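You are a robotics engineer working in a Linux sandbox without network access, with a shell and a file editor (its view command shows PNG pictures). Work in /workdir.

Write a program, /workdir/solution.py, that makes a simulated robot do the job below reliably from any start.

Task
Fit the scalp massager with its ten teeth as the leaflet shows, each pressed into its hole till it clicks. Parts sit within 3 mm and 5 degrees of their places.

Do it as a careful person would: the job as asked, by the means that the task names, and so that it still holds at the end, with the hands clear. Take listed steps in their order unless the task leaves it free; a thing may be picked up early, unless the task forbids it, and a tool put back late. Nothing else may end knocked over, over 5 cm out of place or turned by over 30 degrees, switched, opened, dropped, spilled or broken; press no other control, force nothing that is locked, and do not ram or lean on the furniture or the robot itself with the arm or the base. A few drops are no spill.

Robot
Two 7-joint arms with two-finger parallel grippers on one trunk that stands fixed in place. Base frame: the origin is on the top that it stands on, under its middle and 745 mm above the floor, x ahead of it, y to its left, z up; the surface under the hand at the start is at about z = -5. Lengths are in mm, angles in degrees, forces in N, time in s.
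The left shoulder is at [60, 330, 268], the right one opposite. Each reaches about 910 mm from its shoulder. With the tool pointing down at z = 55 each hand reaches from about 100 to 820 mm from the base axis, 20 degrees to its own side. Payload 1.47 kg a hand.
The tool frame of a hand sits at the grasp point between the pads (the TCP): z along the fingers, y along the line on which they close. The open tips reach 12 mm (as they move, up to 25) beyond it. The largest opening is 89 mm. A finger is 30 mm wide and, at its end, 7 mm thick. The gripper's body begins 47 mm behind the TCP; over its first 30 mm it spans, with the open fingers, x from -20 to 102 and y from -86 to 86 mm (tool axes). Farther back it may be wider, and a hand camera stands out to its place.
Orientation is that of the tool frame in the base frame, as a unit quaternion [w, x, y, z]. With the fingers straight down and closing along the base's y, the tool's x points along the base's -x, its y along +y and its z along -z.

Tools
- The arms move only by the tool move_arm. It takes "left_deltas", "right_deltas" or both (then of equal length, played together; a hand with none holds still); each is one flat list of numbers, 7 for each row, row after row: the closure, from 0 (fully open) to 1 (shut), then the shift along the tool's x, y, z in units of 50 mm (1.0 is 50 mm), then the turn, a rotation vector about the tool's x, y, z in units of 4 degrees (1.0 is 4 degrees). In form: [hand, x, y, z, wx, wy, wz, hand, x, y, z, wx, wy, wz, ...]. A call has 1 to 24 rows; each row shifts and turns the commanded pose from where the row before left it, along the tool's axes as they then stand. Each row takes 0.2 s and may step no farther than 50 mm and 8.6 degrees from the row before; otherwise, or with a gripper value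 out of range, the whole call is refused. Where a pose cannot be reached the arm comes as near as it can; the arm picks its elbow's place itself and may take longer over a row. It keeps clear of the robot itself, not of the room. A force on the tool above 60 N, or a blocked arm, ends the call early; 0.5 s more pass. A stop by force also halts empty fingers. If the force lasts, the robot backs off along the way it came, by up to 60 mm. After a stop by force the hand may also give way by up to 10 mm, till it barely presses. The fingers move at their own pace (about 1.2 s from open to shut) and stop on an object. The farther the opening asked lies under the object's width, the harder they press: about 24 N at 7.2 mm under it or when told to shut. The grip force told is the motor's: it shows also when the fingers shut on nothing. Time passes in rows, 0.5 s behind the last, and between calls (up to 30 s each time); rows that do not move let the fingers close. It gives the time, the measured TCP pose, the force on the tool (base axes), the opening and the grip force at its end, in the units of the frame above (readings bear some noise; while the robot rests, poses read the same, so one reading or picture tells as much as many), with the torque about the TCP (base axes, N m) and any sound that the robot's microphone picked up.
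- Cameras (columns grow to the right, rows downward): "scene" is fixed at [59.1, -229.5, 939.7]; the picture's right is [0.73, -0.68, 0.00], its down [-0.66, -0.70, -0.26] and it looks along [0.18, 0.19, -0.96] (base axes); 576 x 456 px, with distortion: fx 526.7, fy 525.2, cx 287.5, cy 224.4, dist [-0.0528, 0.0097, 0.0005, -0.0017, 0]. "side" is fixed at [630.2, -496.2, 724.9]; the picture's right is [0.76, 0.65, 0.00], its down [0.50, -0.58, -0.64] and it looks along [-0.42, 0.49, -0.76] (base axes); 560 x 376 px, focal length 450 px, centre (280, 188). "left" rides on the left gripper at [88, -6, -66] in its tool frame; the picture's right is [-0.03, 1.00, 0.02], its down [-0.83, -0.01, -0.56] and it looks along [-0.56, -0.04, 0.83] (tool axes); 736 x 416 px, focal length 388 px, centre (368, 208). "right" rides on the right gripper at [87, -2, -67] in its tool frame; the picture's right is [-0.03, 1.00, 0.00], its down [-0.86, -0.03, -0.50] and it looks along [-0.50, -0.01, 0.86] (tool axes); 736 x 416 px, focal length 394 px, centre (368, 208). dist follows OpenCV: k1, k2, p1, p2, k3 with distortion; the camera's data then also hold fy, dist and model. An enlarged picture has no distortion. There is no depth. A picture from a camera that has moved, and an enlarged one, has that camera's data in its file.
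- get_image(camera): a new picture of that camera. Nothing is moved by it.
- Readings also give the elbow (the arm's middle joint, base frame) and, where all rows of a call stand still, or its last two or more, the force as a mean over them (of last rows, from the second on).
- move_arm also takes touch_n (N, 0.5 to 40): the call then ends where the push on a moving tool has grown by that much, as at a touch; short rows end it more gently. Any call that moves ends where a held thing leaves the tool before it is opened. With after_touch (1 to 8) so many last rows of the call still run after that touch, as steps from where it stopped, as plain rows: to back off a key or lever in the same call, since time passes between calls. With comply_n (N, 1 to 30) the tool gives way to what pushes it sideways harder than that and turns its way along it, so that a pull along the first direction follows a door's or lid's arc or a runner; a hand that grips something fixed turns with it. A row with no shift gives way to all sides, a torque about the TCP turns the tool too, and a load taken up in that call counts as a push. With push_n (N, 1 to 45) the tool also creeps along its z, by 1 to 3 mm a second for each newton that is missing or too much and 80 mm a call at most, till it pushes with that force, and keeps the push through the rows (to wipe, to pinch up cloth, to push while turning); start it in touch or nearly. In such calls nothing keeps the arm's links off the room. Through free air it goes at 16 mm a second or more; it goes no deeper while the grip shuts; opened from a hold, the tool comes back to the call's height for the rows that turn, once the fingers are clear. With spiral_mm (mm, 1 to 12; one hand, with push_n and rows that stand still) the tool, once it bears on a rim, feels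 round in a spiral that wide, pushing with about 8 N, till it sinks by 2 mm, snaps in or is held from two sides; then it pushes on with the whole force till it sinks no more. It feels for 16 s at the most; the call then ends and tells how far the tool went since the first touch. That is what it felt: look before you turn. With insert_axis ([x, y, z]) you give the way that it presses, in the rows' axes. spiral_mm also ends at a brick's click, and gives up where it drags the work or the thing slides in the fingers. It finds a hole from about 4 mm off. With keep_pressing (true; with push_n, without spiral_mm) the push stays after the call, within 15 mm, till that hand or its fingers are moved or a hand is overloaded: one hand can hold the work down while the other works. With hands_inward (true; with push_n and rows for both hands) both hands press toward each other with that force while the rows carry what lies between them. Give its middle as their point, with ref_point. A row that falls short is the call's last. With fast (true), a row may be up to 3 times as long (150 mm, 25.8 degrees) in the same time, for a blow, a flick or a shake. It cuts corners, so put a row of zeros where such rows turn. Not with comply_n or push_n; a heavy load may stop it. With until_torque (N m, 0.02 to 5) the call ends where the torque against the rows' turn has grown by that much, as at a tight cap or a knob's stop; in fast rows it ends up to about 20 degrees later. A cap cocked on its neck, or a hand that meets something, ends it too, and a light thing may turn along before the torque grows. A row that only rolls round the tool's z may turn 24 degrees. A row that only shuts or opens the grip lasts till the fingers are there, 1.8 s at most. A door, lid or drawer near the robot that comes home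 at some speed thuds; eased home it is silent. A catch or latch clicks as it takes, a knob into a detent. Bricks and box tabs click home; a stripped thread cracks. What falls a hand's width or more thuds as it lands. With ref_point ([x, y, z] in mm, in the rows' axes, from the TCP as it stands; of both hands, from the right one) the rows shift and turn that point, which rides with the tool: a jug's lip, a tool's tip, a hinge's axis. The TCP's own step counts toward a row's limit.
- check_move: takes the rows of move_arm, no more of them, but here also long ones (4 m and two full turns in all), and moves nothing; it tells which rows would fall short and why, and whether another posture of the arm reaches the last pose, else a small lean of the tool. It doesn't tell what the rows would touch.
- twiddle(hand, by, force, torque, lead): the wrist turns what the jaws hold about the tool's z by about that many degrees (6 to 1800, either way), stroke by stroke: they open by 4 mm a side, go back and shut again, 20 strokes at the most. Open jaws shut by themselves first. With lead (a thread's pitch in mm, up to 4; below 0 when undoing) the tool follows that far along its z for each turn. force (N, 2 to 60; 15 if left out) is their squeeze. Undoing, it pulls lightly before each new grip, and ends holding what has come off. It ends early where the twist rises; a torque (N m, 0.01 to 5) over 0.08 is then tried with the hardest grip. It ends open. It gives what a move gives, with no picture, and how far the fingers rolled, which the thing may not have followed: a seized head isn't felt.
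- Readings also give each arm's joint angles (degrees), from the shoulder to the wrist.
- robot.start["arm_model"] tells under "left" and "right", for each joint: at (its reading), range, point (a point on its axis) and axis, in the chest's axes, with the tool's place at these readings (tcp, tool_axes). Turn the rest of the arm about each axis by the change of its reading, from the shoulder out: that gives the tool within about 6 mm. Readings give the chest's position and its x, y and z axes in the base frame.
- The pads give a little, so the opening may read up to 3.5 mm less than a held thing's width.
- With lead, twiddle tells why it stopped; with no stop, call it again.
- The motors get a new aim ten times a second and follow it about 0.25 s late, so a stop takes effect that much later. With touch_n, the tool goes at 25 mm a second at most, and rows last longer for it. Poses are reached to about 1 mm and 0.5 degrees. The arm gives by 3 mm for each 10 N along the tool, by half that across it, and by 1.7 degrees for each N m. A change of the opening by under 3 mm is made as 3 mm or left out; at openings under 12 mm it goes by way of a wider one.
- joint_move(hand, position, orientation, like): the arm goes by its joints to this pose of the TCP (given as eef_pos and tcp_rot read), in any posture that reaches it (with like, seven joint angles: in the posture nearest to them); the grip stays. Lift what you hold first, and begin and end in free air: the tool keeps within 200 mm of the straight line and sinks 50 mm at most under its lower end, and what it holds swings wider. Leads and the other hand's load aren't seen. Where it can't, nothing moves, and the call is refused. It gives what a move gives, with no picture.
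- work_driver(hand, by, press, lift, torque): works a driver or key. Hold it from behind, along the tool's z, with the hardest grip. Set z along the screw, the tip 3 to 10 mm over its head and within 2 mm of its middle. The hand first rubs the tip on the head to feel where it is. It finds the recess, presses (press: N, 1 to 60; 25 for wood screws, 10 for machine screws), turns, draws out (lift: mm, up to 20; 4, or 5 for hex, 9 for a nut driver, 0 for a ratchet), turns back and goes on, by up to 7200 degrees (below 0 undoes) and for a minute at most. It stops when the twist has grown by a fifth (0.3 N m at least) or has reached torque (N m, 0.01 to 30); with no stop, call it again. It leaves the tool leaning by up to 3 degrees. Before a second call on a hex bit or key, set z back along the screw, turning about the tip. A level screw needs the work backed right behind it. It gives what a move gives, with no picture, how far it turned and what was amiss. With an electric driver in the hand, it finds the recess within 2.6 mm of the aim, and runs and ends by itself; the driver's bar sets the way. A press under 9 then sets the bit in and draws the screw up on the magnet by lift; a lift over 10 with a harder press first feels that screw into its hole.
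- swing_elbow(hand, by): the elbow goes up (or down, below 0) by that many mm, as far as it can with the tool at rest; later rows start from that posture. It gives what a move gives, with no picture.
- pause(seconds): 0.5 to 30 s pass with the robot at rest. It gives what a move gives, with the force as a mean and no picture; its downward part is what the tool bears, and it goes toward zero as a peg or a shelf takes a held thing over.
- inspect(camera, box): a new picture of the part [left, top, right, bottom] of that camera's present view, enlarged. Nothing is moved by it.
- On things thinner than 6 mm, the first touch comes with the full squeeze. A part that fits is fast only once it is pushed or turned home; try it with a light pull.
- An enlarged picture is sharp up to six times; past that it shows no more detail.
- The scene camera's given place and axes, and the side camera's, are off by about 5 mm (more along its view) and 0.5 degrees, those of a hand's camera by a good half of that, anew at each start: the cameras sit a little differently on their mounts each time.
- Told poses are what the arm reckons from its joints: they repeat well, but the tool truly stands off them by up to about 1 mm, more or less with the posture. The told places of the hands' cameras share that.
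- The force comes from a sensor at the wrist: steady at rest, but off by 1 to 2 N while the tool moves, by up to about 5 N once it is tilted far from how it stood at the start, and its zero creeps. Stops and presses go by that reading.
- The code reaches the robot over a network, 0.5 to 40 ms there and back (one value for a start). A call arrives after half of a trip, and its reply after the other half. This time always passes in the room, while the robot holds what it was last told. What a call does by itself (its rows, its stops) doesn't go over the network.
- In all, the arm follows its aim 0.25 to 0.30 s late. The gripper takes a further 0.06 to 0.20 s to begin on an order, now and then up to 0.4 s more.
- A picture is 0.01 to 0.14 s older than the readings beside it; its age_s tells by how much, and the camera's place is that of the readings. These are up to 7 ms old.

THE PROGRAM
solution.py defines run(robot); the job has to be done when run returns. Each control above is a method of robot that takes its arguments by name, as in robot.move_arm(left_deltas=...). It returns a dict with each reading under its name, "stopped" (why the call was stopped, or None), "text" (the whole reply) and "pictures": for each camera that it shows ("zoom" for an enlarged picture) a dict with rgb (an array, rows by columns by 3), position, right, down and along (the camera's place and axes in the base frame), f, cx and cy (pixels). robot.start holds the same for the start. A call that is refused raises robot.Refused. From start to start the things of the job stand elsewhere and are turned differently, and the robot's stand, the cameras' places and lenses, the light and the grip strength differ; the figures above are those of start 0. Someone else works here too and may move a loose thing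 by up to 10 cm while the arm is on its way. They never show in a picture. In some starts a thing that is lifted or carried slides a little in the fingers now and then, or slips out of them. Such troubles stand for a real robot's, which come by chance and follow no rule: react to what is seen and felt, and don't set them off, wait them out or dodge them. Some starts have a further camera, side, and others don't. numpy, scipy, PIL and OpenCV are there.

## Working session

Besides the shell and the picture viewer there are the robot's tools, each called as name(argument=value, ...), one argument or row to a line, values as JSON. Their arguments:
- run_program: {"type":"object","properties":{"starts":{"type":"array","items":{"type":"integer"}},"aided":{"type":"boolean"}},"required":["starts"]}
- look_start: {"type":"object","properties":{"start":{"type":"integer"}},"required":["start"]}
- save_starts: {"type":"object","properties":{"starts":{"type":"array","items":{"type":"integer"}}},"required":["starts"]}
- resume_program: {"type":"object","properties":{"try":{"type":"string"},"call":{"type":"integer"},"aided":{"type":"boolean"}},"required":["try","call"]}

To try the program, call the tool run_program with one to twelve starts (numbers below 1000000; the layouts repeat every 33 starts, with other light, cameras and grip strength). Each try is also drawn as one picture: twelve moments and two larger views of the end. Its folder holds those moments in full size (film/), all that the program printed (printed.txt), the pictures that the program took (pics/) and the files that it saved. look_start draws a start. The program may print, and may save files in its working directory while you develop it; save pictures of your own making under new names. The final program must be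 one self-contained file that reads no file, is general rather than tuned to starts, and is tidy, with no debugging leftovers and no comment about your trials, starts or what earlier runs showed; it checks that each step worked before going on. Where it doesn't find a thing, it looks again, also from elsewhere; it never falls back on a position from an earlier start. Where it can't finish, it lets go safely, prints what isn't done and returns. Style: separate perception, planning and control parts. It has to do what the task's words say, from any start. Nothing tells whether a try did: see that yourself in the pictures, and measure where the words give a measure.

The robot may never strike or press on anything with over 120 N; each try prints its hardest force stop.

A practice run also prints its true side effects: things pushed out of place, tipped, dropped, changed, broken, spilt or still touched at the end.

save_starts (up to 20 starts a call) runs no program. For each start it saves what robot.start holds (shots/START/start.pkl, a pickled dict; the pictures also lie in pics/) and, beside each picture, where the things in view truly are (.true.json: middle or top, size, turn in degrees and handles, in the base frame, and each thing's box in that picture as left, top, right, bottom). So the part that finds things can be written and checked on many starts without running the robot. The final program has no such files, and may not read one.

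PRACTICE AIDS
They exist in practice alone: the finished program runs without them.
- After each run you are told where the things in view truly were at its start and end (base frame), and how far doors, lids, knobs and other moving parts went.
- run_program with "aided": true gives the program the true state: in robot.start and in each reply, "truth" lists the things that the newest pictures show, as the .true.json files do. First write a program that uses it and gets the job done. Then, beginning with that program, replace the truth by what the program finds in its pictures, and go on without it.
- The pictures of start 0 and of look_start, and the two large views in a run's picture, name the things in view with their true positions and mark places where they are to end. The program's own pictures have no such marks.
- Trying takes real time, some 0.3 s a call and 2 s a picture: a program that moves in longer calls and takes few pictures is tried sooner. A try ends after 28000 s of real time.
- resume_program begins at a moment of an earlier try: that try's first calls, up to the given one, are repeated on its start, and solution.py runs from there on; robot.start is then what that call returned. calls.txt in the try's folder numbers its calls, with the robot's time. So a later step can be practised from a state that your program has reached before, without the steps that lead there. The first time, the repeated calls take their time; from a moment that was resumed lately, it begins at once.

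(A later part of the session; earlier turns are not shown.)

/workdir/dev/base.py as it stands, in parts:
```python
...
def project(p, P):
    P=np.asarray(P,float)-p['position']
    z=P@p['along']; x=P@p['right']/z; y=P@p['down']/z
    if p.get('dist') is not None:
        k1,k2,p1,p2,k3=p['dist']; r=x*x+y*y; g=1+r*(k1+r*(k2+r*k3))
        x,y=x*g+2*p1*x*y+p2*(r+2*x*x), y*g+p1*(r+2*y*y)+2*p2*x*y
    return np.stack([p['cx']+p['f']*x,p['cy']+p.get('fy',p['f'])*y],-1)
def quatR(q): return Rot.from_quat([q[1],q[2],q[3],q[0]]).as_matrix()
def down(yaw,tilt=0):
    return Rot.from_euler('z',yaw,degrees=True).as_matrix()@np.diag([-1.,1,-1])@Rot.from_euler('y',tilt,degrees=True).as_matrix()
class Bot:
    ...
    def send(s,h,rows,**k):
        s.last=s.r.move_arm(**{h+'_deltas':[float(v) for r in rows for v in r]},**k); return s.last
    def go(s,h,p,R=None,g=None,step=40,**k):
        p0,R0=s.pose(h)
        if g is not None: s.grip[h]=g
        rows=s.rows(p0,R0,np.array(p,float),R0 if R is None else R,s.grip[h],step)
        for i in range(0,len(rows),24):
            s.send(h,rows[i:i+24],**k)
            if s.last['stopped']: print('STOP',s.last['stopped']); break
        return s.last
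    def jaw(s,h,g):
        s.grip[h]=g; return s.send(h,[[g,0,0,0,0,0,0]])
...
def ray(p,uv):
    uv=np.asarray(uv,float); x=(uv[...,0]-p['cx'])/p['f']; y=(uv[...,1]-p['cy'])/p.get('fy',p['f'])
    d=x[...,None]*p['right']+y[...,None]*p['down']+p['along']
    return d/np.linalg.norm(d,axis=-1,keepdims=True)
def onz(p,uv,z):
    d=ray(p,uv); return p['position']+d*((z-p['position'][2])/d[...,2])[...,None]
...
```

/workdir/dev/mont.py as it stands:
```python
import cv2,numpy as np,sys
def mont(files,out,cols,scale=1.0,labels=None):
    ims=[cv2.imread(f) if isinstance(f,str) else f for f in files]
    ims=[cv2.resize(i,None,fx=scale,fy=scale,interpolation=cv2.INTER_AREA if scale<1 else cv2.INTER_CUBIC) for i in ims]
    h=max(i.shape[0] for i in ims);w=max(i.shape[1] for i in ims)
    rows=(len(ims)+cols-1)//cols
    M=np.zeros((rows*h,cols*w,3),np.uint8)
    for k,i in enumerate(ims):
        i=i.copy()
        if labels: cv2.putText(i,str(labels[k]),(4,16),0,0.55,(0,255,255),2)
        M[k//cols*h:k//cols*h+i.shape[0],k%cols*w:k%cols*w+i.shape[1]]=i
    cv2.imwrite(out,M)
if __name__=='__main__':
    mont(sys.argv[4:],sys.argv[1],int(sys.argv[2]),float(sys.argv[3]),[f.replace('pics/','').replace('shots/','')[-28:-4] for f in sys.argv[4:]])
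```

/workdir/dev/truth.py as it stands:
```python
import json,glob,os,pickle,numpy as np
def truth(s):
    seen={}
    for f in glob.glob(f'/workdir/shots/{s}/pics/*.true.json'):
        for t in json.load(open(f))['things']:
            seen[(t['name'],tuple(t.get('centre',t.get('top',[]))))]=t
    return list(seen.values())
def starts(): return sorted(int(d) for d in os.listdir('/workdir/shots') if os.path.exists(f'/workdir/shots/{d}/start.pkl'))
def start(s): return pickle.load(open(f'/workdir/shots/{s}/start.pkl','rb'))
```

run_program(
  starts=[0],
  aided=true,
)

```text
start 0: the program crashed; ended at 25 s after 31 calls; force stops 0; side effects: none; picture: runs/004_start0/film.png
truly, at the start (base frame, mm): long wooden tooth middle [328.0, -315.0, 33.0], turned 98.0 degrees; medium wooden tooth middle [231.0, -302.0, 29.0], turned -104.0 degrees; short wooden tooth middle [192.0, 67.0, 0.0], turned 173.0 degrees; medium wooden tooth middle [317.0, 120.0, 29.0], turned -27.0 degrees; long wooden tooth middle [268.0, 116.0, 33.0], turned -114.0 degrees; long wooden tooth middle [298.0, -352.0, 33.0], turned 164.0 degrees; medium wooden tooth middle [296.0, 78.0, 29.0], turned 138.0 degrees; short wooden tooth middle [373.0, 80.0, 0.0], turned -172.0 degrees; medium wooden tooth middle [280.0, -308.0, 29.0], turned -13.0 degrees; long wooden tooth middle [250.0, -345.0, 33.0], turned -121.0 degrees; leaflet middle [541.0, -190.0, 121.0], turned -99.0 degrees; tooth rack middle [270.0, 96.0, 4.0], turned -85.0 degrees; wooden massager back middle [311.0, -116.0, 7.0], turned -91.0 degrees; tooth rack middle [277.0, -328.0, 4.0], turned -98.0 degrees; green rubber mat middle [311.0, -117.0, -3.0], turned -91.0 degrees; muslin middle [270.0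, 385.0, 16.0], its own corners [[353.0, 337.0, -5.0], [319.0, 447.0, -4.0], [216.0, 433.0, -5.0], [246.0, 257.0, -5.0]], 21% lying open
truly, at the end (base frame, mm): long wooden tooth middle [328.0, -315.0, 33.0], turned 98.0 degrees; medium wooden tooth middle [231.0, -302.0, 29.0], turned -104.0 degrees; short wooden tooth middle [192.0, 67.0, 0.0], turned 173.0 degrees; medium wooden tooth middle [317.0, 120.0, 29.0], turned -27.0 degrees; long wooden tooth middle [268.0, 116.0, 33.0], turned -114.0 degrees; long wooden tooth middle [298.0, -352.0, 33.0], turned 164.0 degrees; medium wooden tooth middle [296.0, 78.0, 29.0], turned 138.0 degrees; short wooden tooth middle [373.0, 80.0, 0.0], turned -172.0 degrees; medium wooden tooth middle [280.0, -308.0, 29.0], turned -13.0 degrees; long wooden tooth middle [250.0, -345.0, 33.0], turned -121.0 degrees; wooden massager back middle [311.0, -116.0, 7.0], turned -91.0 degrees; green rubber mat middle [311.0, -117.0, -3.0], turned -91.0 degrees; leaflet middle [541.0, -190.0, 121.0], turned -99.0 degrees; tooth rack middle [277.0, -328.0, 4.0], turned -98.0 degrees; muslin middle [270.0, 385.0, 16.0], its own corners [[353.0, 337.0, -5.0], [319.0, 447.0, -4.0], [216.0, 433.0, -5.0], [246.0, 257.0, -5.0]], 21% lying open; tooth rack middle [270.0, 96.0, 4.0], turned -85.0 degrees
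13.6
time: 13.8
left_eef_pos: [299.4, 59.1, 300.2]
left_tcp_rot: [-0.001, 0.706, 0.708, 0.001]
left_contact_force: [0.1, 0.1, -0.1]
left_wrist_torque: [0.0, 0.02, 0.01]
left_grip_width: 13.6
left_grasp_force: 0.1
left_joint angles: [138.6, -63.7, -53.9, 122.7, -47.7, 101.9, -175.3]
left_elbow: [275.0, 463.1, 426.1]
right_eef_pos: [311.3, -185.7, 251.9]
right_tcp_rot: [0.348, -0.404, 0.811, 0.242]
right_contact_force: [-0.2, 0.6, 1.3]
right_wrist_torque: [-0.2, 0.05, -0.06]
right_grip_width: 88.8
right_grasp_force: 0.0
right_joint angles: [63.1, -115.5, -63.2, 174.3, -62.6, 67.8, -175.4]
right_elbow: [-21.9, -596.0, 163.0]
left joints allow a turn about the tool's z of: [20.0, -360.0]
chest position: [0.1, 0.0, 268.0]
chest axes: [[1.0, 0.0, 0.0], [0.0, 1.0, 0.0], [0.0, 0.0, 1.0]]
0.8 17.6
0.7 26.8
0.6 35.6
0.5 44.8
0.4 53.6
0.2 70.8
Traceback (most recent call last):
  File "solution.py", line 78, in run
    zoom(b,'right','m1',[311,-70,15],45)
    ~~~~^^^^^^^^^^^^^^^^^^^^^^^^^^^^^^^^
  File "solution.py", line 58, in zoom
    return b.pic(h,name,[max(0,p[0]-w),max(0,p[1]-w*.565),min(736,p[0]+w),min(416,p[1]+w*.565)])
           ~~~~~^^^^^^^^^^^^^^^^^^^^^^^^^^^^^^^^^^^^^^^^^^^^^^^^^^^^^^^^^^^^^^^^^^^^^^^^^^^^^^^^
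  File "solution.py", line 39, in pic
    r=s.r.get_image(camera=cam) if box is None else s.r.inspect(camera=cam,box=[int(b) for b in box])
                                                    ~~~~~~~~~~~^^^^^^^^^^^^^^^^^^^^^^^^^^^^^^^^^^^^^^
Refused: -50 is not a number from 0 to 416
```

```bash
cd /workdir; d=$(ls -d runs/* | tail -1); cd $d; grep -a "^0\.\|^1[0-9]\." printed.txt; python3 -c "
import sys;sys.path.insert(0,'/workdir/dev')
from mont import *
n='l1 l2 g1 g2 g3 g4 g5 m1'.split()
mont([np.uint8(255*(cv2.imread(k+'.png')[::-1,::-1]/255)**0.6) for k in n],'/workdir/dev/m.png',2,1,n)"
```

```text
13.6
0.8 17.6
0.7 26.8
0.6 35.6
0.5 44.8
0.4 53.6
0.2 70.8[ WARN:0@0.073] global loadsave.cpp:275 findDecoder imread_('m1.png'): can't open/read file: check file path/integrity
Traceback (most recent call last):
  File "<string>", line 5, in <module>
    mont([np.uint8(255*(cv2.imread(k+'.png')[::-1,::-1]/255)**0.6) for k in n],'/workdir/dev/m.png',2,1,n)
                        ~~~~~~~~~~~~~~~~~~~~^^^^^^^^^^^
TypeError: 'NoneType' object is not subscriptable
```

View /workdir/dev/m.png

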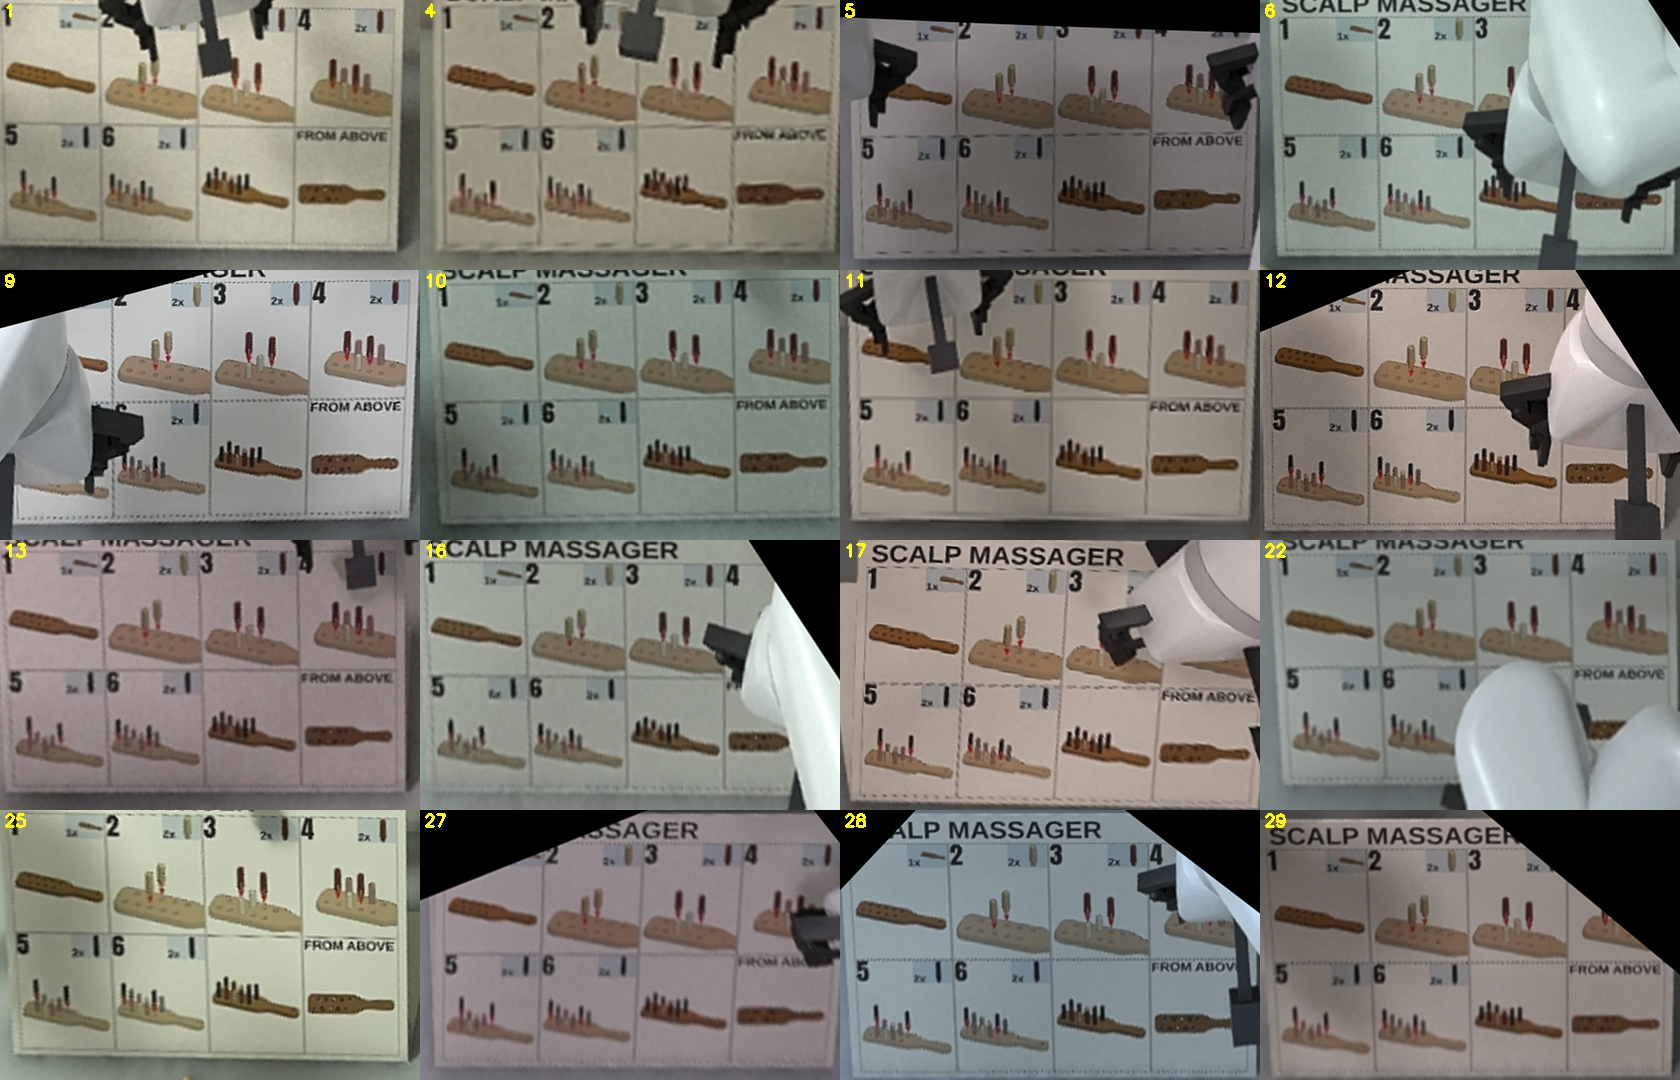

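```bash
cd /workdir; d=$(ls -d runs/* | tail -1); cd $d; python3 -c "
import sys;sys.path.insert(0,'/workdir/dev')
from mont import *
n='l1 l2 g1 g2 g3 g4'.split()
mont([np.uint8(255*(cv2.imread(k+'.png')[::-1,::-1]/255)**0.6) for k in n],'/workdir/dev/m.png',2,1,n)"
```

```text
(no output)
```

View /workdir/dev/m.png

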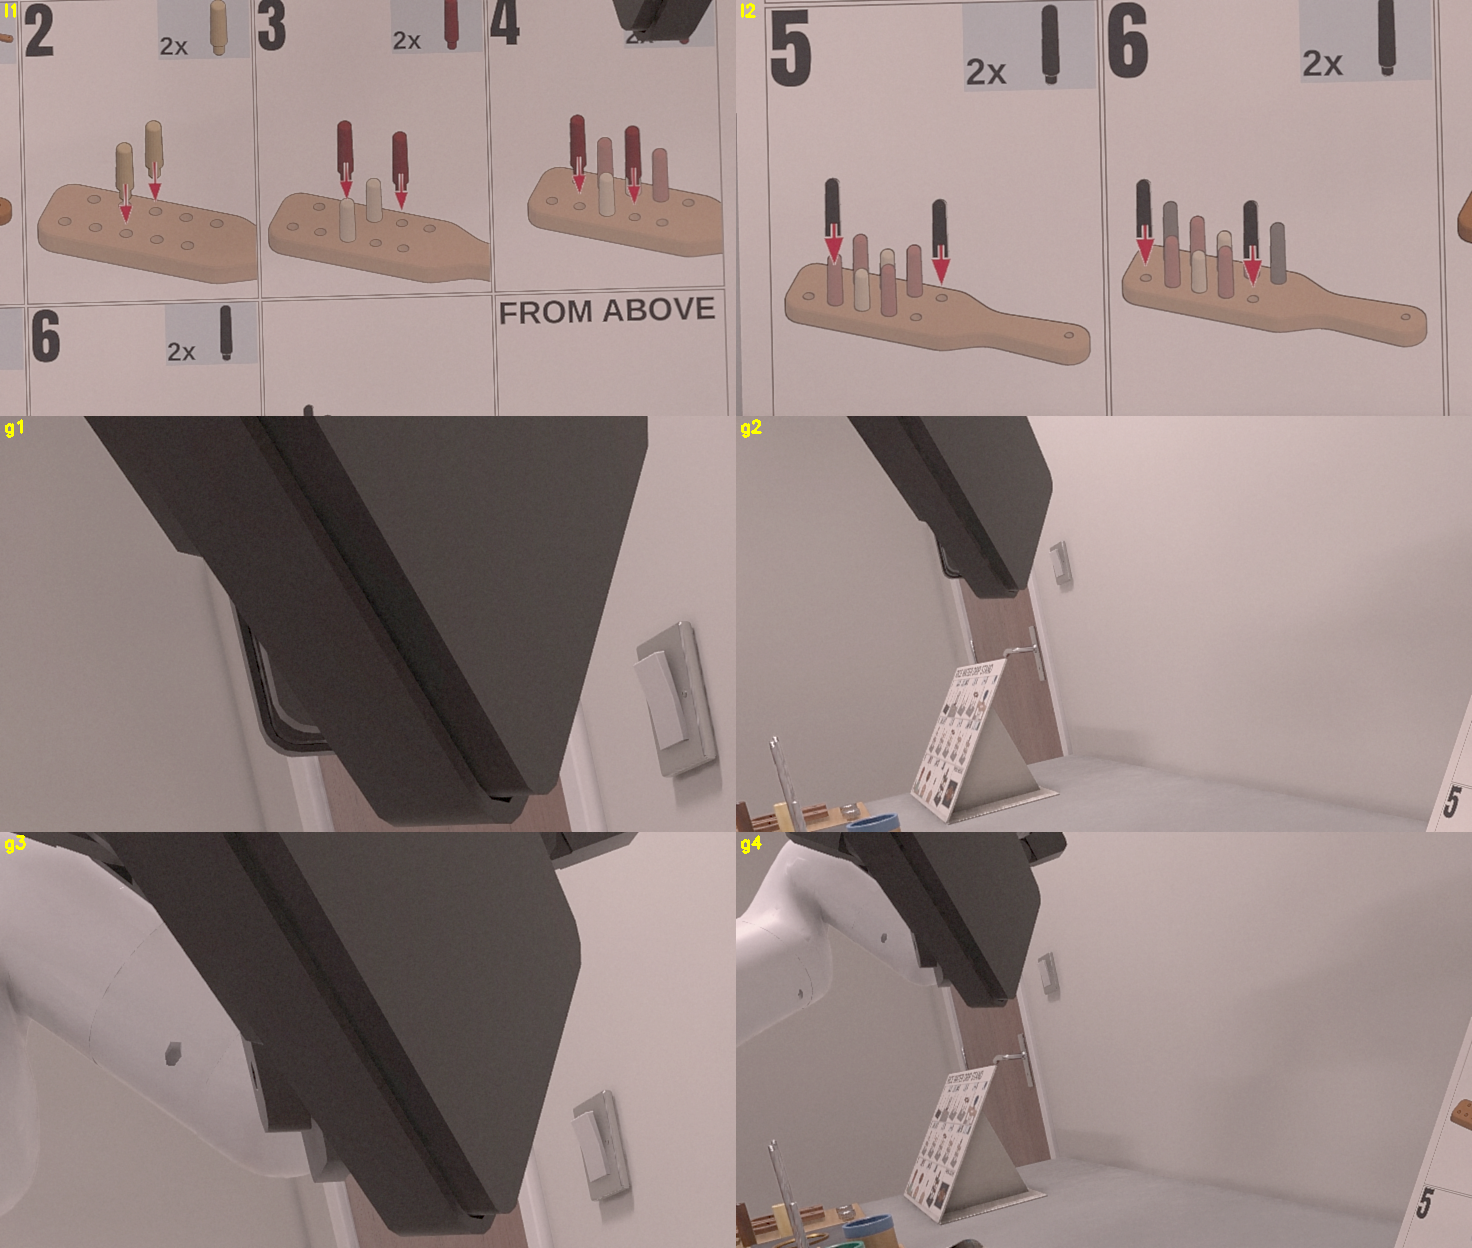

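```bash
cd /workdir/dev; python3 -c "
from truth import *; from base import *
np.set_printoptions(precision=1,suppress=True)
d=pickle.load(open('../runs/004_start0/g3.pkl','rb'));p=d['pic'];s=d['state']
R=quatR(s['right_tcp_rot']);t=np.array(s['right_eef_pos'])
o=R.T@(p['position']-t);print(o)
for uv in [(515,1210),(497,1213),(480,1215),(580,962),(577,922),(520,832),(270,832)]:
    r=R.T@ray(p,(735-uv[0],415-(uv[1]-832)));print(uv,o+r*(44.4-o[1])/r[1])
p=pickle.load(open('../runs/003_start0/backz.pkl','rb'))['pic']
H=onz(p,np.array([(154,1094),(286,1094),(417,1094),(548,1093),(678,1093),(106,1241),(229,1241),(352,1241),(474,1240),(596,1239)])-[0,908],15);print(H)
p=pickle.load(open('../runs/003_start0/lyingz.pkl','rb'))['pic']
H=onz(p,np.array([(110,1590),(137,1528),(150,1646),(487,1480),(500,1613),(490,1501),(499,1592),(588,1490),(598,1581),(609,1508),(613,1562)])-[0,1362],0)
a=(H[9]+H[10])/2;u=H[0]-a;u/=np.linalg.norm(u);print(np.c_[(H-a)@u,(H-a)@np.cross(u,[0,0,1])].T)
d=pickle.load(open('../runs/003_start0/shut.pkl','rb'));p=d['pic'];s=d['state']
R=quatR(s['right_tcp_rot']);t=np.array(s['right_eef_pos']);o=R.T@(p['position']-t)
for uv in [(1092,1636),(1133,1635),(1110,1639),(1090,1680),(1066,1680),(1163,1678),(1058,1760)]:
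    r=R.T@ray(p,(uv[0]-736,uv[1]-1362));print(uv,o+r*(15-o[0])/r[0])
"
cd ..; cat >> dev/base.py <<'E'
def zoom(b,h,name,P,half):
    pic=b.r.get_image(camera=h)['pictures'][h]
    p=project(pic,P); z=(np.array(P)-pic['position'])@pic['along']; w=half*pic['f']/z
    H,W=pic['rgb'].shape[:2]
    return b.pic(h,name,[max(0,p[0]-w),max(0,p[1]-w*H/W),min(W,p[0]+w),min(H,p[1]+w*H/W)])
def brief(b,h,tag=''):
    r=b.last
    known=('eef_pos','tcp_rot','contact_force','wrist_torque','grip_width','grasp_force','joint angles','elbow','chest','time','allow a turn','mean force')
    extra=[l for l in r['text'].split('\n') if not any(k in l.split(':')[0] for k in known)]
    print(tag,r['time'],r[h+'_eef_pos'],'F',r[h+'_contact_force'],'w',r[h+'_grip_width'],r[h+'_grasp_force'],r['stopped'],extra)
E
cp dev/base.py solution.py; cat >> solution.py <<'E'
def run(robot):
    b=Bot(robot); h='right'
    b.go('left',[330,250,330],down(0))
    b.go('right',[311,-70,150],down(0,0))
    b.go('right',[311,-70,70],down(0,0))
    zoom(b,'right','m2',[311,-70,15],65)
    b.go('right',[370,-70,110],down(0,20))
    zoom(b,'right','m3',[311,-70,15],65)
    r=robot.check_move(right_deltas=[0,0,0,-2,0,0,0, 0,-12,0,0,0,0,0, 0,12,0,0,0,0,-30, 0,8,-5,0,0,0,0]); print({k:v for k,v in r.items() if k!='truth'})
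    r=robot.check_move(right_deltas=[0,0,0,-2,0,0,0]); print({k:v for k,v in r.items() if k!='truth'})
    b.go(h,[328,-315,120],down(-5),g=1); b.jaw(h,1)
    b.go(h,[328,-315,70],touch_n=3); brief(b,h,'touch top')
    b.go(h,[328,-315,110]); b.jaw(h,0.7)
    b.go(h,[328,-315,61+25-9]); brief(b,h)
    zoom(b,h,'t0',[328,-315,45],45)
    b.jaw(h,1); brief(b,h,'grip')
    b.go(h,[328,-315,92],step=3); brief(b,h,'lift')
    b.go(h,[328,-315,150]); brief(b,h,'lift')
    zoom(b,h,'t1',[328,-315,105],45)
    b.go(h,[324,-110,150],down(-1)); b.go(h,[324,-110,100],down(-1)); brief(b,h,'over')
    zoom(b,h,'t2',[324,-110,30],45)
E
```

```text
[ 87.9  -2.5 -66. ]
(515, 1210) [10.1 44.4 13. ]
(497, 1213) [12.3 44.4 11. ]
(480, 1215) [14.3 44.4  9.2]
(580, 962) [-16.   44.4  12.7]
(577, 922) [-18.4  44.4  10.8]
(520, 832) [-15.2  44.4   1.1]
(270, 832) [ 13.1  44.4 -17.6]
[[ 298.7 -105.    15. ]
 [ 299.2  -85.6   15. ]
 [ 299.8  -66.4   15. ]
 [ 300.1  -47.2   15. ]
 [ 300.6  -28.    15. ]
 [ 323.8 -115.2   15. ]
 [ 324.3  -95.9   15. ]
 [ 324.9  -76.6   15. ]
 [ 325.2  -57.4   15. ]
 [ 325.6  -38.2   15. ]]
[[40.3 37.3 37.9  9.4  9.2  9.3  9.1  1.6  1.2  0.1 -0.1]
 [ 0.   5.2 -5.5  6.  -5.9  4.2 -4.   4.2 -4.   2.4 -2.4]]
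(1092, 1636) [15.  -7.4 21.4]
(1133, 1635) [15.   4.3 21.4]
(1110, 1639) [15.  -2.3 19.9]
(1090, 1680) [15.  -7.6  4.5]
(1066, 1680) [ 15.  -13.6   4.7]
(1163, 1678) [15.  10.5  4.6]
(1058, 1760) [ 15.  -13.5 -16.9]
```

run_program(
  starts=[0],
)

```text
start 0: the program ran to its end; ended at 23 s after 27 calls; force stops 0; side effects: tooth is still touched; picture: runs/005_start0/film.png
truly, at the start (base frame, mm): long wooden tooth middle [328.0, -315.0, 33.0], turned 98.0 degrees; medium wooden tooth middle [231.0, -302.0, 29.0], turned -104.0 degrees; short wooden tooth middle [192.0, 67.0, 0.0], turned 173.0 degrees; medium wooden tooth middle [317.0, 120.0, 29.0], turned -27.0 degrees; long wooden tooth middle [268.0, 116.0, 33.0], turned -114.0 degrees; long wooden tooth middle [298.0, -352.0, 33.0], turned 164.0 degrees; medium wooden tooth middle [296.0, 78.0, 29.0], turned 138.0 degrees; short wooden tooth middle [373.0, 80.0, 0.0], turned -172.0 degrees; medium wooden tooth middle [280.0, -308.0, 29.0], turned -13.0 degrees; long wooden tooth middle [250.0, -345.0, 33.0], turned -121.0 degrees; leaflet middle [541.0, -190.0, 121.0], turned -99.0 degrees; tooth rack middle [270.0, 96.0, 4.0], turned -85.0 degrees; wooden massager back middle [311.0, -116.0, 7.0], turned -91.0 degrees; tooth rack middle [277.0, -328.0, 4.0], turned -98.0 degrees; green rubber mat middle [311.0, -117.0, -3.0], turned -91.0 degrees; muslin middle [270.0, 385.0, 16.0], its own corners [[353.0, 337.0, -5.0], [319.0, 447.0, -4.0], [216.0, 433.0, -5.0], [246.0, 257.0, -5.0]], 21% lying open
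truly, at the end (base frame, mm): long wooden tooth middle [324.0, -109.0, 56.0], turned 102.0 degrees; medium wooden tooth middle [231.0, -302.0, 29.0], turned -104.0 degrees; short wooden tooth middle [192.0, 67.0, 0.0], turned 173.0 degrees; medium wooden tooth middle [317.0, 120.0, 29.0], turned -27.0 degrees; long wooden tooth middle [268.0, 116.0, 33.0], turned -114.0 degrees; long wooden tooth middle [298.0, -352.0, 33.0], turned 164.0 degrees; medium wooden tooth middle [296.0, 78.0, 29.0], turned 138.0 degrees; short wooden tooth middle [373.0, 80.0, 0.0], turned -172.0 degrees; medium wooden tooth middle [280.0, -308.0, 29.0], turned -13.0 degrees; long wooden tooth middle [250.0, -345.0, 33.0], turned -121.0 degrees; wooden massager back middle [311.0, -116.0, 7.0], turned -91.0 degrees; green rubber mat middle [311.0, -117.0, -3.0], turned -91.0 degrees; leaflet middle [541.0, -190.0, 121.0], turned -99.0 degrees; tooth rack middle [270.0, 96.0, 4.0], turned -85.0 degrees; tooth rack middle [277.0, -328.0, 4.0], turned -98.0 degrees; muslin middle [270.0, 385.0, 16.0], its own corners [[353.0, 337.0, -5.0], [319.0, 447.0, -4.0], [216.0, 433.0, -5.0], [246.0, 257.0, -5.0]], 21% lying open
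{'stopped': None, 'text': 'right hand would fall short: row 2, 3, 4 (row 2: the arm is stretched; short by 349.0 mm and 0.0 degrees; no clear posture reaches the last pose from here)', 'right hand would fall short': 'row 2, 3, 4 (row 2: the arm is stretched; short by 349.0 mm and 0.0 degrees; no clear posture reaches the last pose from here)', 'pictures': {}}
{'stopped': None, 'text': 'every row is in reach', 'every row is in reach': '', 'pictures': {}}
STOP stopped in row 2 (right hand): the force on the tool changed by as much as was asked; the commanded pose now lies on the row's line, as far along as the tool got
touch top 11.7 [328.5, -315.7, 84.4] F [0.0, -0.4, 1.5] w 0.0 19.4 stopped in row 2 (right hand): the force on the tool changed by as much as was asked; the commanded pose now lies on the row's line, as far along as the tool got ["stopped in row 2 (right hand): the force on the tool changed by as much as was asked; the commanded pose now lies on the row's line, as far along as the tool got"]
 14.6 [327.6, -314.6, 76.7] F [-0.3, -0.3, 0.1] w 26.8 0.1 None []
grip 15.9 [327.8, -315.1, 76.7] F [-0.1, -0.3, 0.3] w 9.2 24.1 None []
lift 17.7 [328.2, -314.8, 92.4] F [0.2, -0.4, 0.4] w 9.2 24.1 None []
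lift 18.7 [328.1, -315.3, 149.7] F [0.1, 0.0, 0.3] w 9.2 23.9 None []
over 23.0 [324.2, -109.3, 99.9] F [0.1, -0.6, 0.5] w 9.2 24.3 None []
```

```bash
cd /workdir; cat > dev/show.py <<'E'
import sys,glob,os
sys.path.insert(0,'/workdir/dev')
from mont import *
# show.py RUN cols scale names...
d=sorted(glob.glob('/workdir/runs/*'))[-1] if sys.argv[1]=='-' else glob.glob('/workdir/runs/%03d_*'%int(sys.argv[1]))[0]
n=sys.argv[4:]
def f(k):
    c=glob.glob(f'{d}/{k}.png') or glob.glob(f'{d}/pics/{k}_*.png') or glob.glob(f'{d}/{k}*.png')
    return c[0]
if os.path.exists('/workdir/dev/m.png'): os.remove('/workdir/dev/m.png')
mont([np.uint8(255*(cv2.imread(f(k))/255)**0.7) for k in n],'/workdir/dev/m.png',int(sys.argv[2]),float(sys.argv[3]),n)
E
python3 dev/show.py - 2 0.9 m2 m3 t0 t1 t2
```

```text
(no output)
```

View /workdir/dev/m.png

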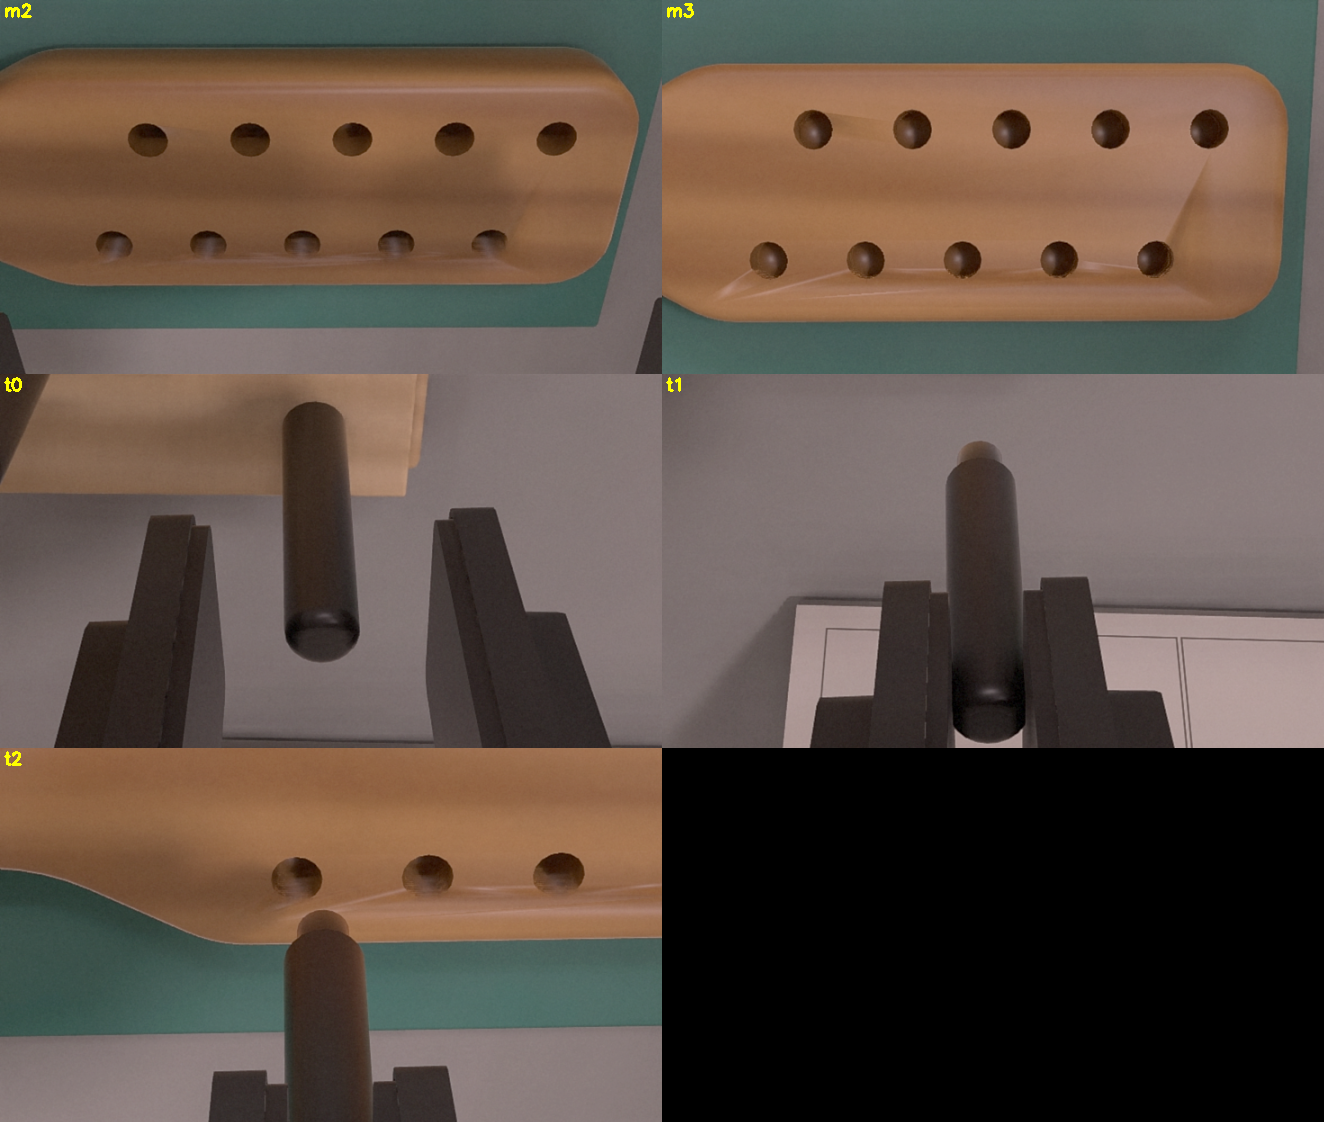

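```bash
cd /workdir; cp dev/base.py solution.py; cat >> solution.py <<'E'
def run(robot):
    b=Bot(robot); h='right'
    b.go(h,[323.6,-113.7,90],down(-1)); brief(b,h,'over')
    for i in range(24):
        b.send(h,[[1,0,0,1/50,0,0,0]]); brief(b,h,i)
        if b.last[h+'_contact_force'][2]>48: break
    zoom(b,h,'t2',[324,-114,40],45)
    b.jaw(h,1-15/89); brief(b,h,'open')
    b.go(h,[323.6,-113.7,100]); b.jaw(h,1)
    b.go(h,[323.6,-113.7,70],touch_n=3); brief(b,h,'touch top')
    b.send(h,[[1,0,0,0,0,0,0]]*5,push_n=45); brief(b,h,'push')
    b.go(h,[323.6,-113.7,110]); b.jaw(h,0.5)
    zoom(b,h,'t3',[324,-114,40],45)
E
```

```text
(no output)
```

resume_program(
  try="005_start0",
  call=27,
)

```text
start 0: the program ran to its end; ended at 50 s after 36 calls; force stops 0; side effects: none; picture: runs/006_start0/film.png
truly, at the start (base frame, mm): long wooden tooth middle [328.0, -315.0, 33.0], turned 98.0 degrees; medium wooden tooth middle [231.0, -302.0, 29.0], turned -104.0 degrees; short wooden tooth middle [192.0, 67.0, 0.0], turned 173.0 degrees; medium wooden tooth middle [317.0, 120.0, 29.0], turned -27.0 degrees; long wooden tooth middle [268.0, 116.0, 33.0], turned -114.0 degrees; long wooden tooth middle [298.0, -352.0, 33.0], turned 164.0 degrees; medium wooden tooth middle [296.0, 78.0, 29.0], turned 138.0 degrees; short wooden tooth middle [373.0, 80.0, 0.0], turned -172.0 degrees; medium wooden tooth middle [280.0, -308.0, 29.0], turned -13.0 degrees; long wooden tooth middle [250.0, -345.0, 33.0], turned -121.0 degrees; leaflet middle [541.0, -190.0, 121.0], turned -99.0 degrees; tooth rack middle [270.0, 96.0, 4.0], turned -85.0 degrees; wooden massager back middle [311.0, -116.0, 7.0], turned -91.0 degrees; tooth rack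 middle [277.0, -328.0, 4.0], turned -98.0 degrees; green rubber mat middle [311.0, -117.0, -3.0], turned -91.0 degrees; muslin middle [270.0, 385.0, 16.0], its own corners [[353.0, 337.0, -5.0], [319.0, 447.0, -4.0], [216.0, 433.0, -5.0], [246.0, 257.0, -5.0]], 21% lying open
truly, at the end (base frame, mm): long wooden tooth middle [324.0, -112.0, 34.0], turned 103.0 degrees; medium wooden tooth middle [231.0, -302.0, 29.0], turned -104.0 degrees; short wooden tooth middle [192.0, 67.0, 0.0], turned 173.0 degrees; medium wooden tooth middle [317.0, 120.0, 29.0], turned -27.0 degrees; long wooden tooth middle [268.0, 116.0, 33.0], turned -114.0 degrees; long wooden tooth middle [298.0, -352.0, 33.0], turned 164.0 degrees; medium wooden tooth middle [296.0, 78.0, 29.0], turned 138.0 degrees; short wooden tooth middle [373.0, 80.0, 0.0], turned -172.0 degrees; medium wooden tooth middle [280.0, -308.0, 29.0], turned -13.0 degrees; long wooden tooth middle [250.0, -345.0, 33.0], turned -121.0 degrees; wooden massager back middle [311.0, -115.0, 7.0], turned -91.0 degrees; green rubber mat middle [311.0, -117.0, -3.0], turned -91.0 degrees; leaflet middle [541.0, -190.0, 121.0], turned -99.0 degrees; tooth rack middle [277.0, -328.0, 4.0], turned -98.0 degrees; tooth rack middle [270.0, 96.0, 4.0], turned -85.0 degrees; muslin middle [270.0, 385.0, 16.0], its own corners [[353.0, 337.0, -5.0], [319.0, 447.0, -4.0], [216.0, 433.0, -5.0], [246.0, 257.0, -5.0]], 21% lying open
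over 23.8 [323.6, -113.2, 89.8] F [0.1, -0.4, 0.6] w 9.2 23.9 None []
0 24.6 [323.5, -113.6, 88.7] F [0.1, -0.5, 0.6] w 9.2 23.5 None []
1 25.3 [323.3, -113.4, 87.3] F [0.1, -0.4, 0.5] w 9.2 23.8 None []
2 26.1 [323.3, -113.3, 86.8] F [0.2, 0.0, 0.1] w 9.2 24.1 None []
3 26.8 [323.1, -113.4, 86.5] F [0.0, -0.4, 0.6] w 9.2 23.7 None []
4 27.6 [323.3, -113.7, 85.5] F [0.2, -0.6, 0.6] w 9.2 24.3 None []
5 28.3 [323.5, -113.5, 84.4] F [0.4, -0.5, 0.3] w 9.2 23.7 None []
6 29.1 [323.2, -113.6, 83.2] F [0.3, -0.2, 0.3] w 9.2 23.9 None []
7 29.9 [323.2, -113.6, 82.3] F [0.3, -0.2, 0.6] w 9.2 24.1 None []
8 30.6 [323.2, -113.8, 81.1] F [0.3, -0.1, 0.4] w 9.2 24.0 None []
9 31.4 [323.2, -113.5, 80.1] F [0.6, 0.2, 0.4] w 9.2 23.5 None []
10 32.1 [323.2, -113.8, 79.0] F [0.2, -0.1, 0.4] w 9.2 23.6 None []
11 32.9 [323.5, -113.5, 78.8] F [0.0, -0.3, 2.4] w 9.2 23.5 None []
12 33.6 [323.8, -113.2, 78.6] F [-0.3, -0.8, 5.5] w 9.2 23.9 None []
13 34.4 [323.9, -113.1, 78.6] F [-0.1, -0.7, 5.2] w 9.2 24.3 None []
14 35.1 [324.2, -112.9, 78.5] F [-0.3, -0.5, 7.2] w 9.2 24.1 None []
15 35.9 [325.1, -112.4, 78.3] F [-0.4, -1.0, 9.2] w 9.2 23.9 None []
16 36.6 [325.2, -111.6, 77.6] F [0.0, -0.7, 10.3] w 9.2 24.3 None []
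17 37.4 [324.2, -112.8, 75.7] F [0.3, -2.4, 10.0] w 9.2 24.2 None ['heard: snap']
18 38.2 [324.5, -112.9, 75.6] F [-1.4, -1.8, 10.3] w 9.2 24.3 None []
19 38.9 [324.7, -112.6, 74.7] F [-0.5, -3.3, 10.5] w 9.2 24.2 None []
20 39.7 [324.8, -112.6, 73.1] F [-0.5, -3.4, 10.5] w 9.2 23.7 None []
21 40.4 [324.7, -112.5, 72.0] F [0.0, -3.7, 10.8] w 9.2 23.7 None []
22 41.2 [324.3, -112.9, 71.3] F [0.5, -3.0, 10.6] w 9.2 24.0 None []
23 41.9 [324.6, -112.8, 70.2] F [-0.2, -3.5, 10.7] w 9.2 23.4 None []
open 43.4 [324.7, -112.8, 70.0] F [0.1, -0.5, 0.6] w 15.2 0.1 None []
STOP stopped in row 1 (right hand): the force on the tool changed by as much as was asked; the commanded pose now lies on the row's line, as far along as the tool got
touch top 46.6 [322.4, -114.3, 85.5] F [0.0, -0.4, 1.7] w 0.0 18.4 stopped in row 1 (right hand): the force on the tool changed by as much as was asked; the commanded pose now lies on the row's line, as far along as the tool got ["stopped in row 1 (right hand): the force on the tool changed by as much as was asked; the commanded pose now lies on the row's line, as far along as the tool got"]
push 48.1 [328.5, -110.7, 84.7] F [-6.0, -11.5, 45.1] w 0.0 18.1 None []
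```

save_starts(
  starts=[43,48,49,50,51,56,58,60,61,62,76,83,93,94,67,109,116,126,127,91],
)

```text
shots/43: start.pkl, pics/000_scene.true.json, pics/000_right.true.json, pics/000_left.true.json, pics/000_side.true.json
shots/48: start.pkl, pics/000_scene.true.json, pics/000_right.true.json, pics/000_left.true.json, pics/000_side.true.json
shots/49: start.pkl, pics/000_scene.true.json, pics/000_right.true.json, pics/000_left.true.json, pics/000_side.true.json
shots/50: start.pkl, pics/000_scene.true.json, pics/000_right.true.json, pics/000_left.true.json, pics/000_side.true.json
shots/51: start.pkl, pics/000_scene.true.json, pics/000_right.true.json, pics/000_left.true.json, pics/000_side.true.json
shots/56: start.pkl, pics/000_scene.true.json, pics/000_right.true.json, pics/000_left.true.json, pics/000_side.true.json
shots/58: start.pkl, pics/000_scene.true.json, pics/000_right.true.json, pics/000_left.true.json, pics/000_side.true.json
shots/60: start.pkl, pics/000_scene.true.json, pics/000_right.true.json, pics/000_left.true.json, pics/000_side.true.json
shots/61: start.pkl, pics/000_scene.true.json, pics/000_right.true.json, pics/000_left.true.json, pics/000_side.true.json
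shots/62: start.pkl, pics/000_scene.true.json, pics/000_right.true.json, pics/000_left.true.json, pics/000_side.true.json
shots/76: start.pkl, pics/000_scene.true.json, pics/000_right.true.json, pics/000_left.true.json, pics/000_side.true.json
shots/83: start.pkl, pics/000_scene.true.json, pics/000_right.true.json, pics/000_left.true.json, pics/000_side.true.json
shots/93: start.pkl, pics/000_scene.true.json, pics/000_right.true.json, pics/000_left.true.json, pics/000_side.true.json
shots/94: start.pkl, pics/000_scene.true.json, pics/000_right.true.json, pics/000_left.true.json, pics/000_side.true.json
shots/67: start.pkl, pics/000_scene.true.json, pics/000_right.true.json, pics/000_left.true.json, pics/000_side.true.json
shots/109: start.pkl, pics/000_scene.true.json, pics/000_right.true.json, pics/000_left.true.json, pics/000_side.true.json
shots/116: start.pkl, pics/000_scene.true.json, pics/000_right.true.json, pics/000_left.true.json, pics/000_side.true.json
shots/126: start.pkl, pics/000_scene.true.json, pics/000_right.true.json, pics/000_left.true.json, pics/000_side.true.json
shots/127: start.pkl, pics/000_scene.true.json, pics/000_right.true.json, pics/000_left.true.json, pics/000_side.true.json
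shots/91: start.pkl, pics/000_scene.true.json, pics/000_right.true.json, pics/000_left.true.json, pics/000_side.true.json
```

```bash
cd /workdir/dev; python3 -c "
from truth import *; from base import *; from mont import mont
I=lambda v:[int(x) for x in v]
A=[]
for s in sorted(starts(),key=lambda s:s%33):
    T=truth(s); g=lambda n:[t for t in T if n in t['name']]
    if s%33 in(10,15,16,17,18,23,25,27,28): print(s,[(I(b['centre'])) for b in g('massager')],[(I(t['centre'][:2]),int(np.hypot(t['centre'][0]-60,t['centre'][1]-330))) for t in g('wooden tooth') if t['tilt']>3])
    if g('massager') and g('rack') and g('rubber mat'):
        b,r,m,l=g('massager')[0],g('rack')[0],g('rubber mat')[0],g('leaflet')[0]; k=b['size'][0]/210; z=r['foot_top_z'][0]
        f=lambda n:np.mean([t['foot_top_z'][1]-z for t in g(n) if t['tilt']<3])/k
        A.append([k,z,*np.array(b['size'][1:])/k,(b['foot_top_z'][1]-z)/k,*np.array(r['size'])/k,*np.array(m['size'])/k,f('long'),f('medium'),*[g(n)[0]['size'][2]/k for n in('short','medium','long')],g('long')[0]['size'][0]/k,l['size'][0]])
    for t in g('wooden tooth'):
        if t['tilt']>1 and 'short' not in t['name']: print('ODD',s,t)
A=np.array(A);np.set_printoptions(precision=2,suppress=True,linewidth=200);print(A.mean(0));print(A.std(0));print(A.min(0));print(A.max(0))
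P=np.array([start(s)[h+'_eef_pos']+start(s)[h+'_joint angles'] for s in starts() for h in('left','right')]).reshape(-1,2,10);print(P.min(0));print(P.max(0)); print([s for s in starts() if 'side' not in start(s)['pictures']])
ims=[];k=[4,18,48,49,51,60,61,93,94,126,127,29]
for s in k:
    p=start(s)['pictures']['scene']
    X,Y=np.meshgrid(np.arange(900,-300,-4.),np.arange(1000,-900,-4.),indexing='ij')
    uv=project(p,np.stack([X,Y,0*X],-1)).astype(np.float32)
    im=cv2.remap(p['rgb'][...,::-1].copy(),uv[...,0],uv[...,1],cv2.INTER_LINEAR)
    im[25::50,::4]=255; im[::4,::50]=255; cv2.circle(im,(250,225),3,(0,0,255),-1)
    ims.append(im)
mont(ims,'m.png',4,0.9,k)
"
```

```text
10 [] [([-1, 205], 139), ([90, 209], 124)]
43 [[141, 4, 6]] [([90, 209], 124)]
76 [[141, 4, 6]] [([-1, 205], 139), ([90, 208], 125)]
109 [[141, 4, 6]] [([-1, 205], 139), ([90, 209], 124)]
15 [] [([299, 364], 241), ([185, 454], 176)]
48 [] [([305, 367], 247), ([185, 454], 176)]
16 [[246, 201, 2]] [([166, 337], 106)]
49 [] [([166, 337], 106)]
17 [] [([275, 331], 215), ([154, 347], 95)]
50 [[172, 64, 6]] [([271, 332], 211), ([147, 344], 88)]
83 [] [([273, 341], 213), ([150, 342], 90)]
116 [[172, 64, 6]] [([272, 333], 212), ([153, 341], 93)]
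18 [[212, 146, 3]] [([241, 413], 199), ([192, 303], 134)]
51 [[212, 146, 3]] [([236, 411], 193), ([192, 303], 134)]
23 [[130, 13, 8]] [([119, 233], 113)]
56 [[130, 13, 8]] [([119, 233], 113)]
25 [[115, 31, 5]] [([180, 269], 134), ([213, 139], 244)]
58 [[115, 31, 5]] [([180, 269], 134), ([224, 112], 272)]
91 [[115, 31, 5]] [([180, 269], 134), ([212, 140], 243)]
27 [] [([258, 392], 207), ([89, 454], 127)]
60 [] [([258, 392], 207), ([89, 454], 127)]
93 [] [([258, 392], 207), ([89, 454], 127)]
126 [] [([258, 392], 207), ([89, 454], 127)]
28 [] [([255, 288], 199), ([232, 405], 187)]
61 [[196, 143, 5]] [([255, 288], 199), ([232, 401], 186)]
94 [] [([255, 288], 199), ([222, 408], 179)]
127 [] [([255, 288], 199), ([226, 413], 185)]
[  1.01  -5.32  49.96  16.03  19.97  80.01 129.99  18.92 251.16 107.59   3.97  65.05  56.95  39.11  47.04  55.03  10.42 419.  ]
[ 0.04  2.69  0.3   0.3   0.45  0.24  0.21  0.28 13.35  5.77  0.15  0.42  0.4   0.3   0.31  0.32  0.27 19.33]
[  0.92 -10.    49.41  15.56  19.18  79.59 129.45  18.53 230.05  97.87   3.72  64.25  56.14  38.47  46.55  54.48   9.91 389.  ]
[  1.08   0.    50.48  16.55  20.72  80.69 130.34  19.48 275.5  128.81   4.33  65.92  57.63  39.5   47.59  55.56  10.85 446.  ]
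[[  67.9  -59.6  219.4  -89.5  -58.1  -60.4   87.2  -47.6   64.4 -155.7]
 [ 186.  -709.8  216.2  -77.7  -46.   -86.7   79.9  -45.7   67.7 -151. ]]
[[542.2 730.7 352.7  86.2  22.5  47.7 149.3  23.2  90.  163.8]
 [568.9  82.2 344.8 111.7  19.   47.5 131.7  21.4  91.7 155.8]]
[]
```

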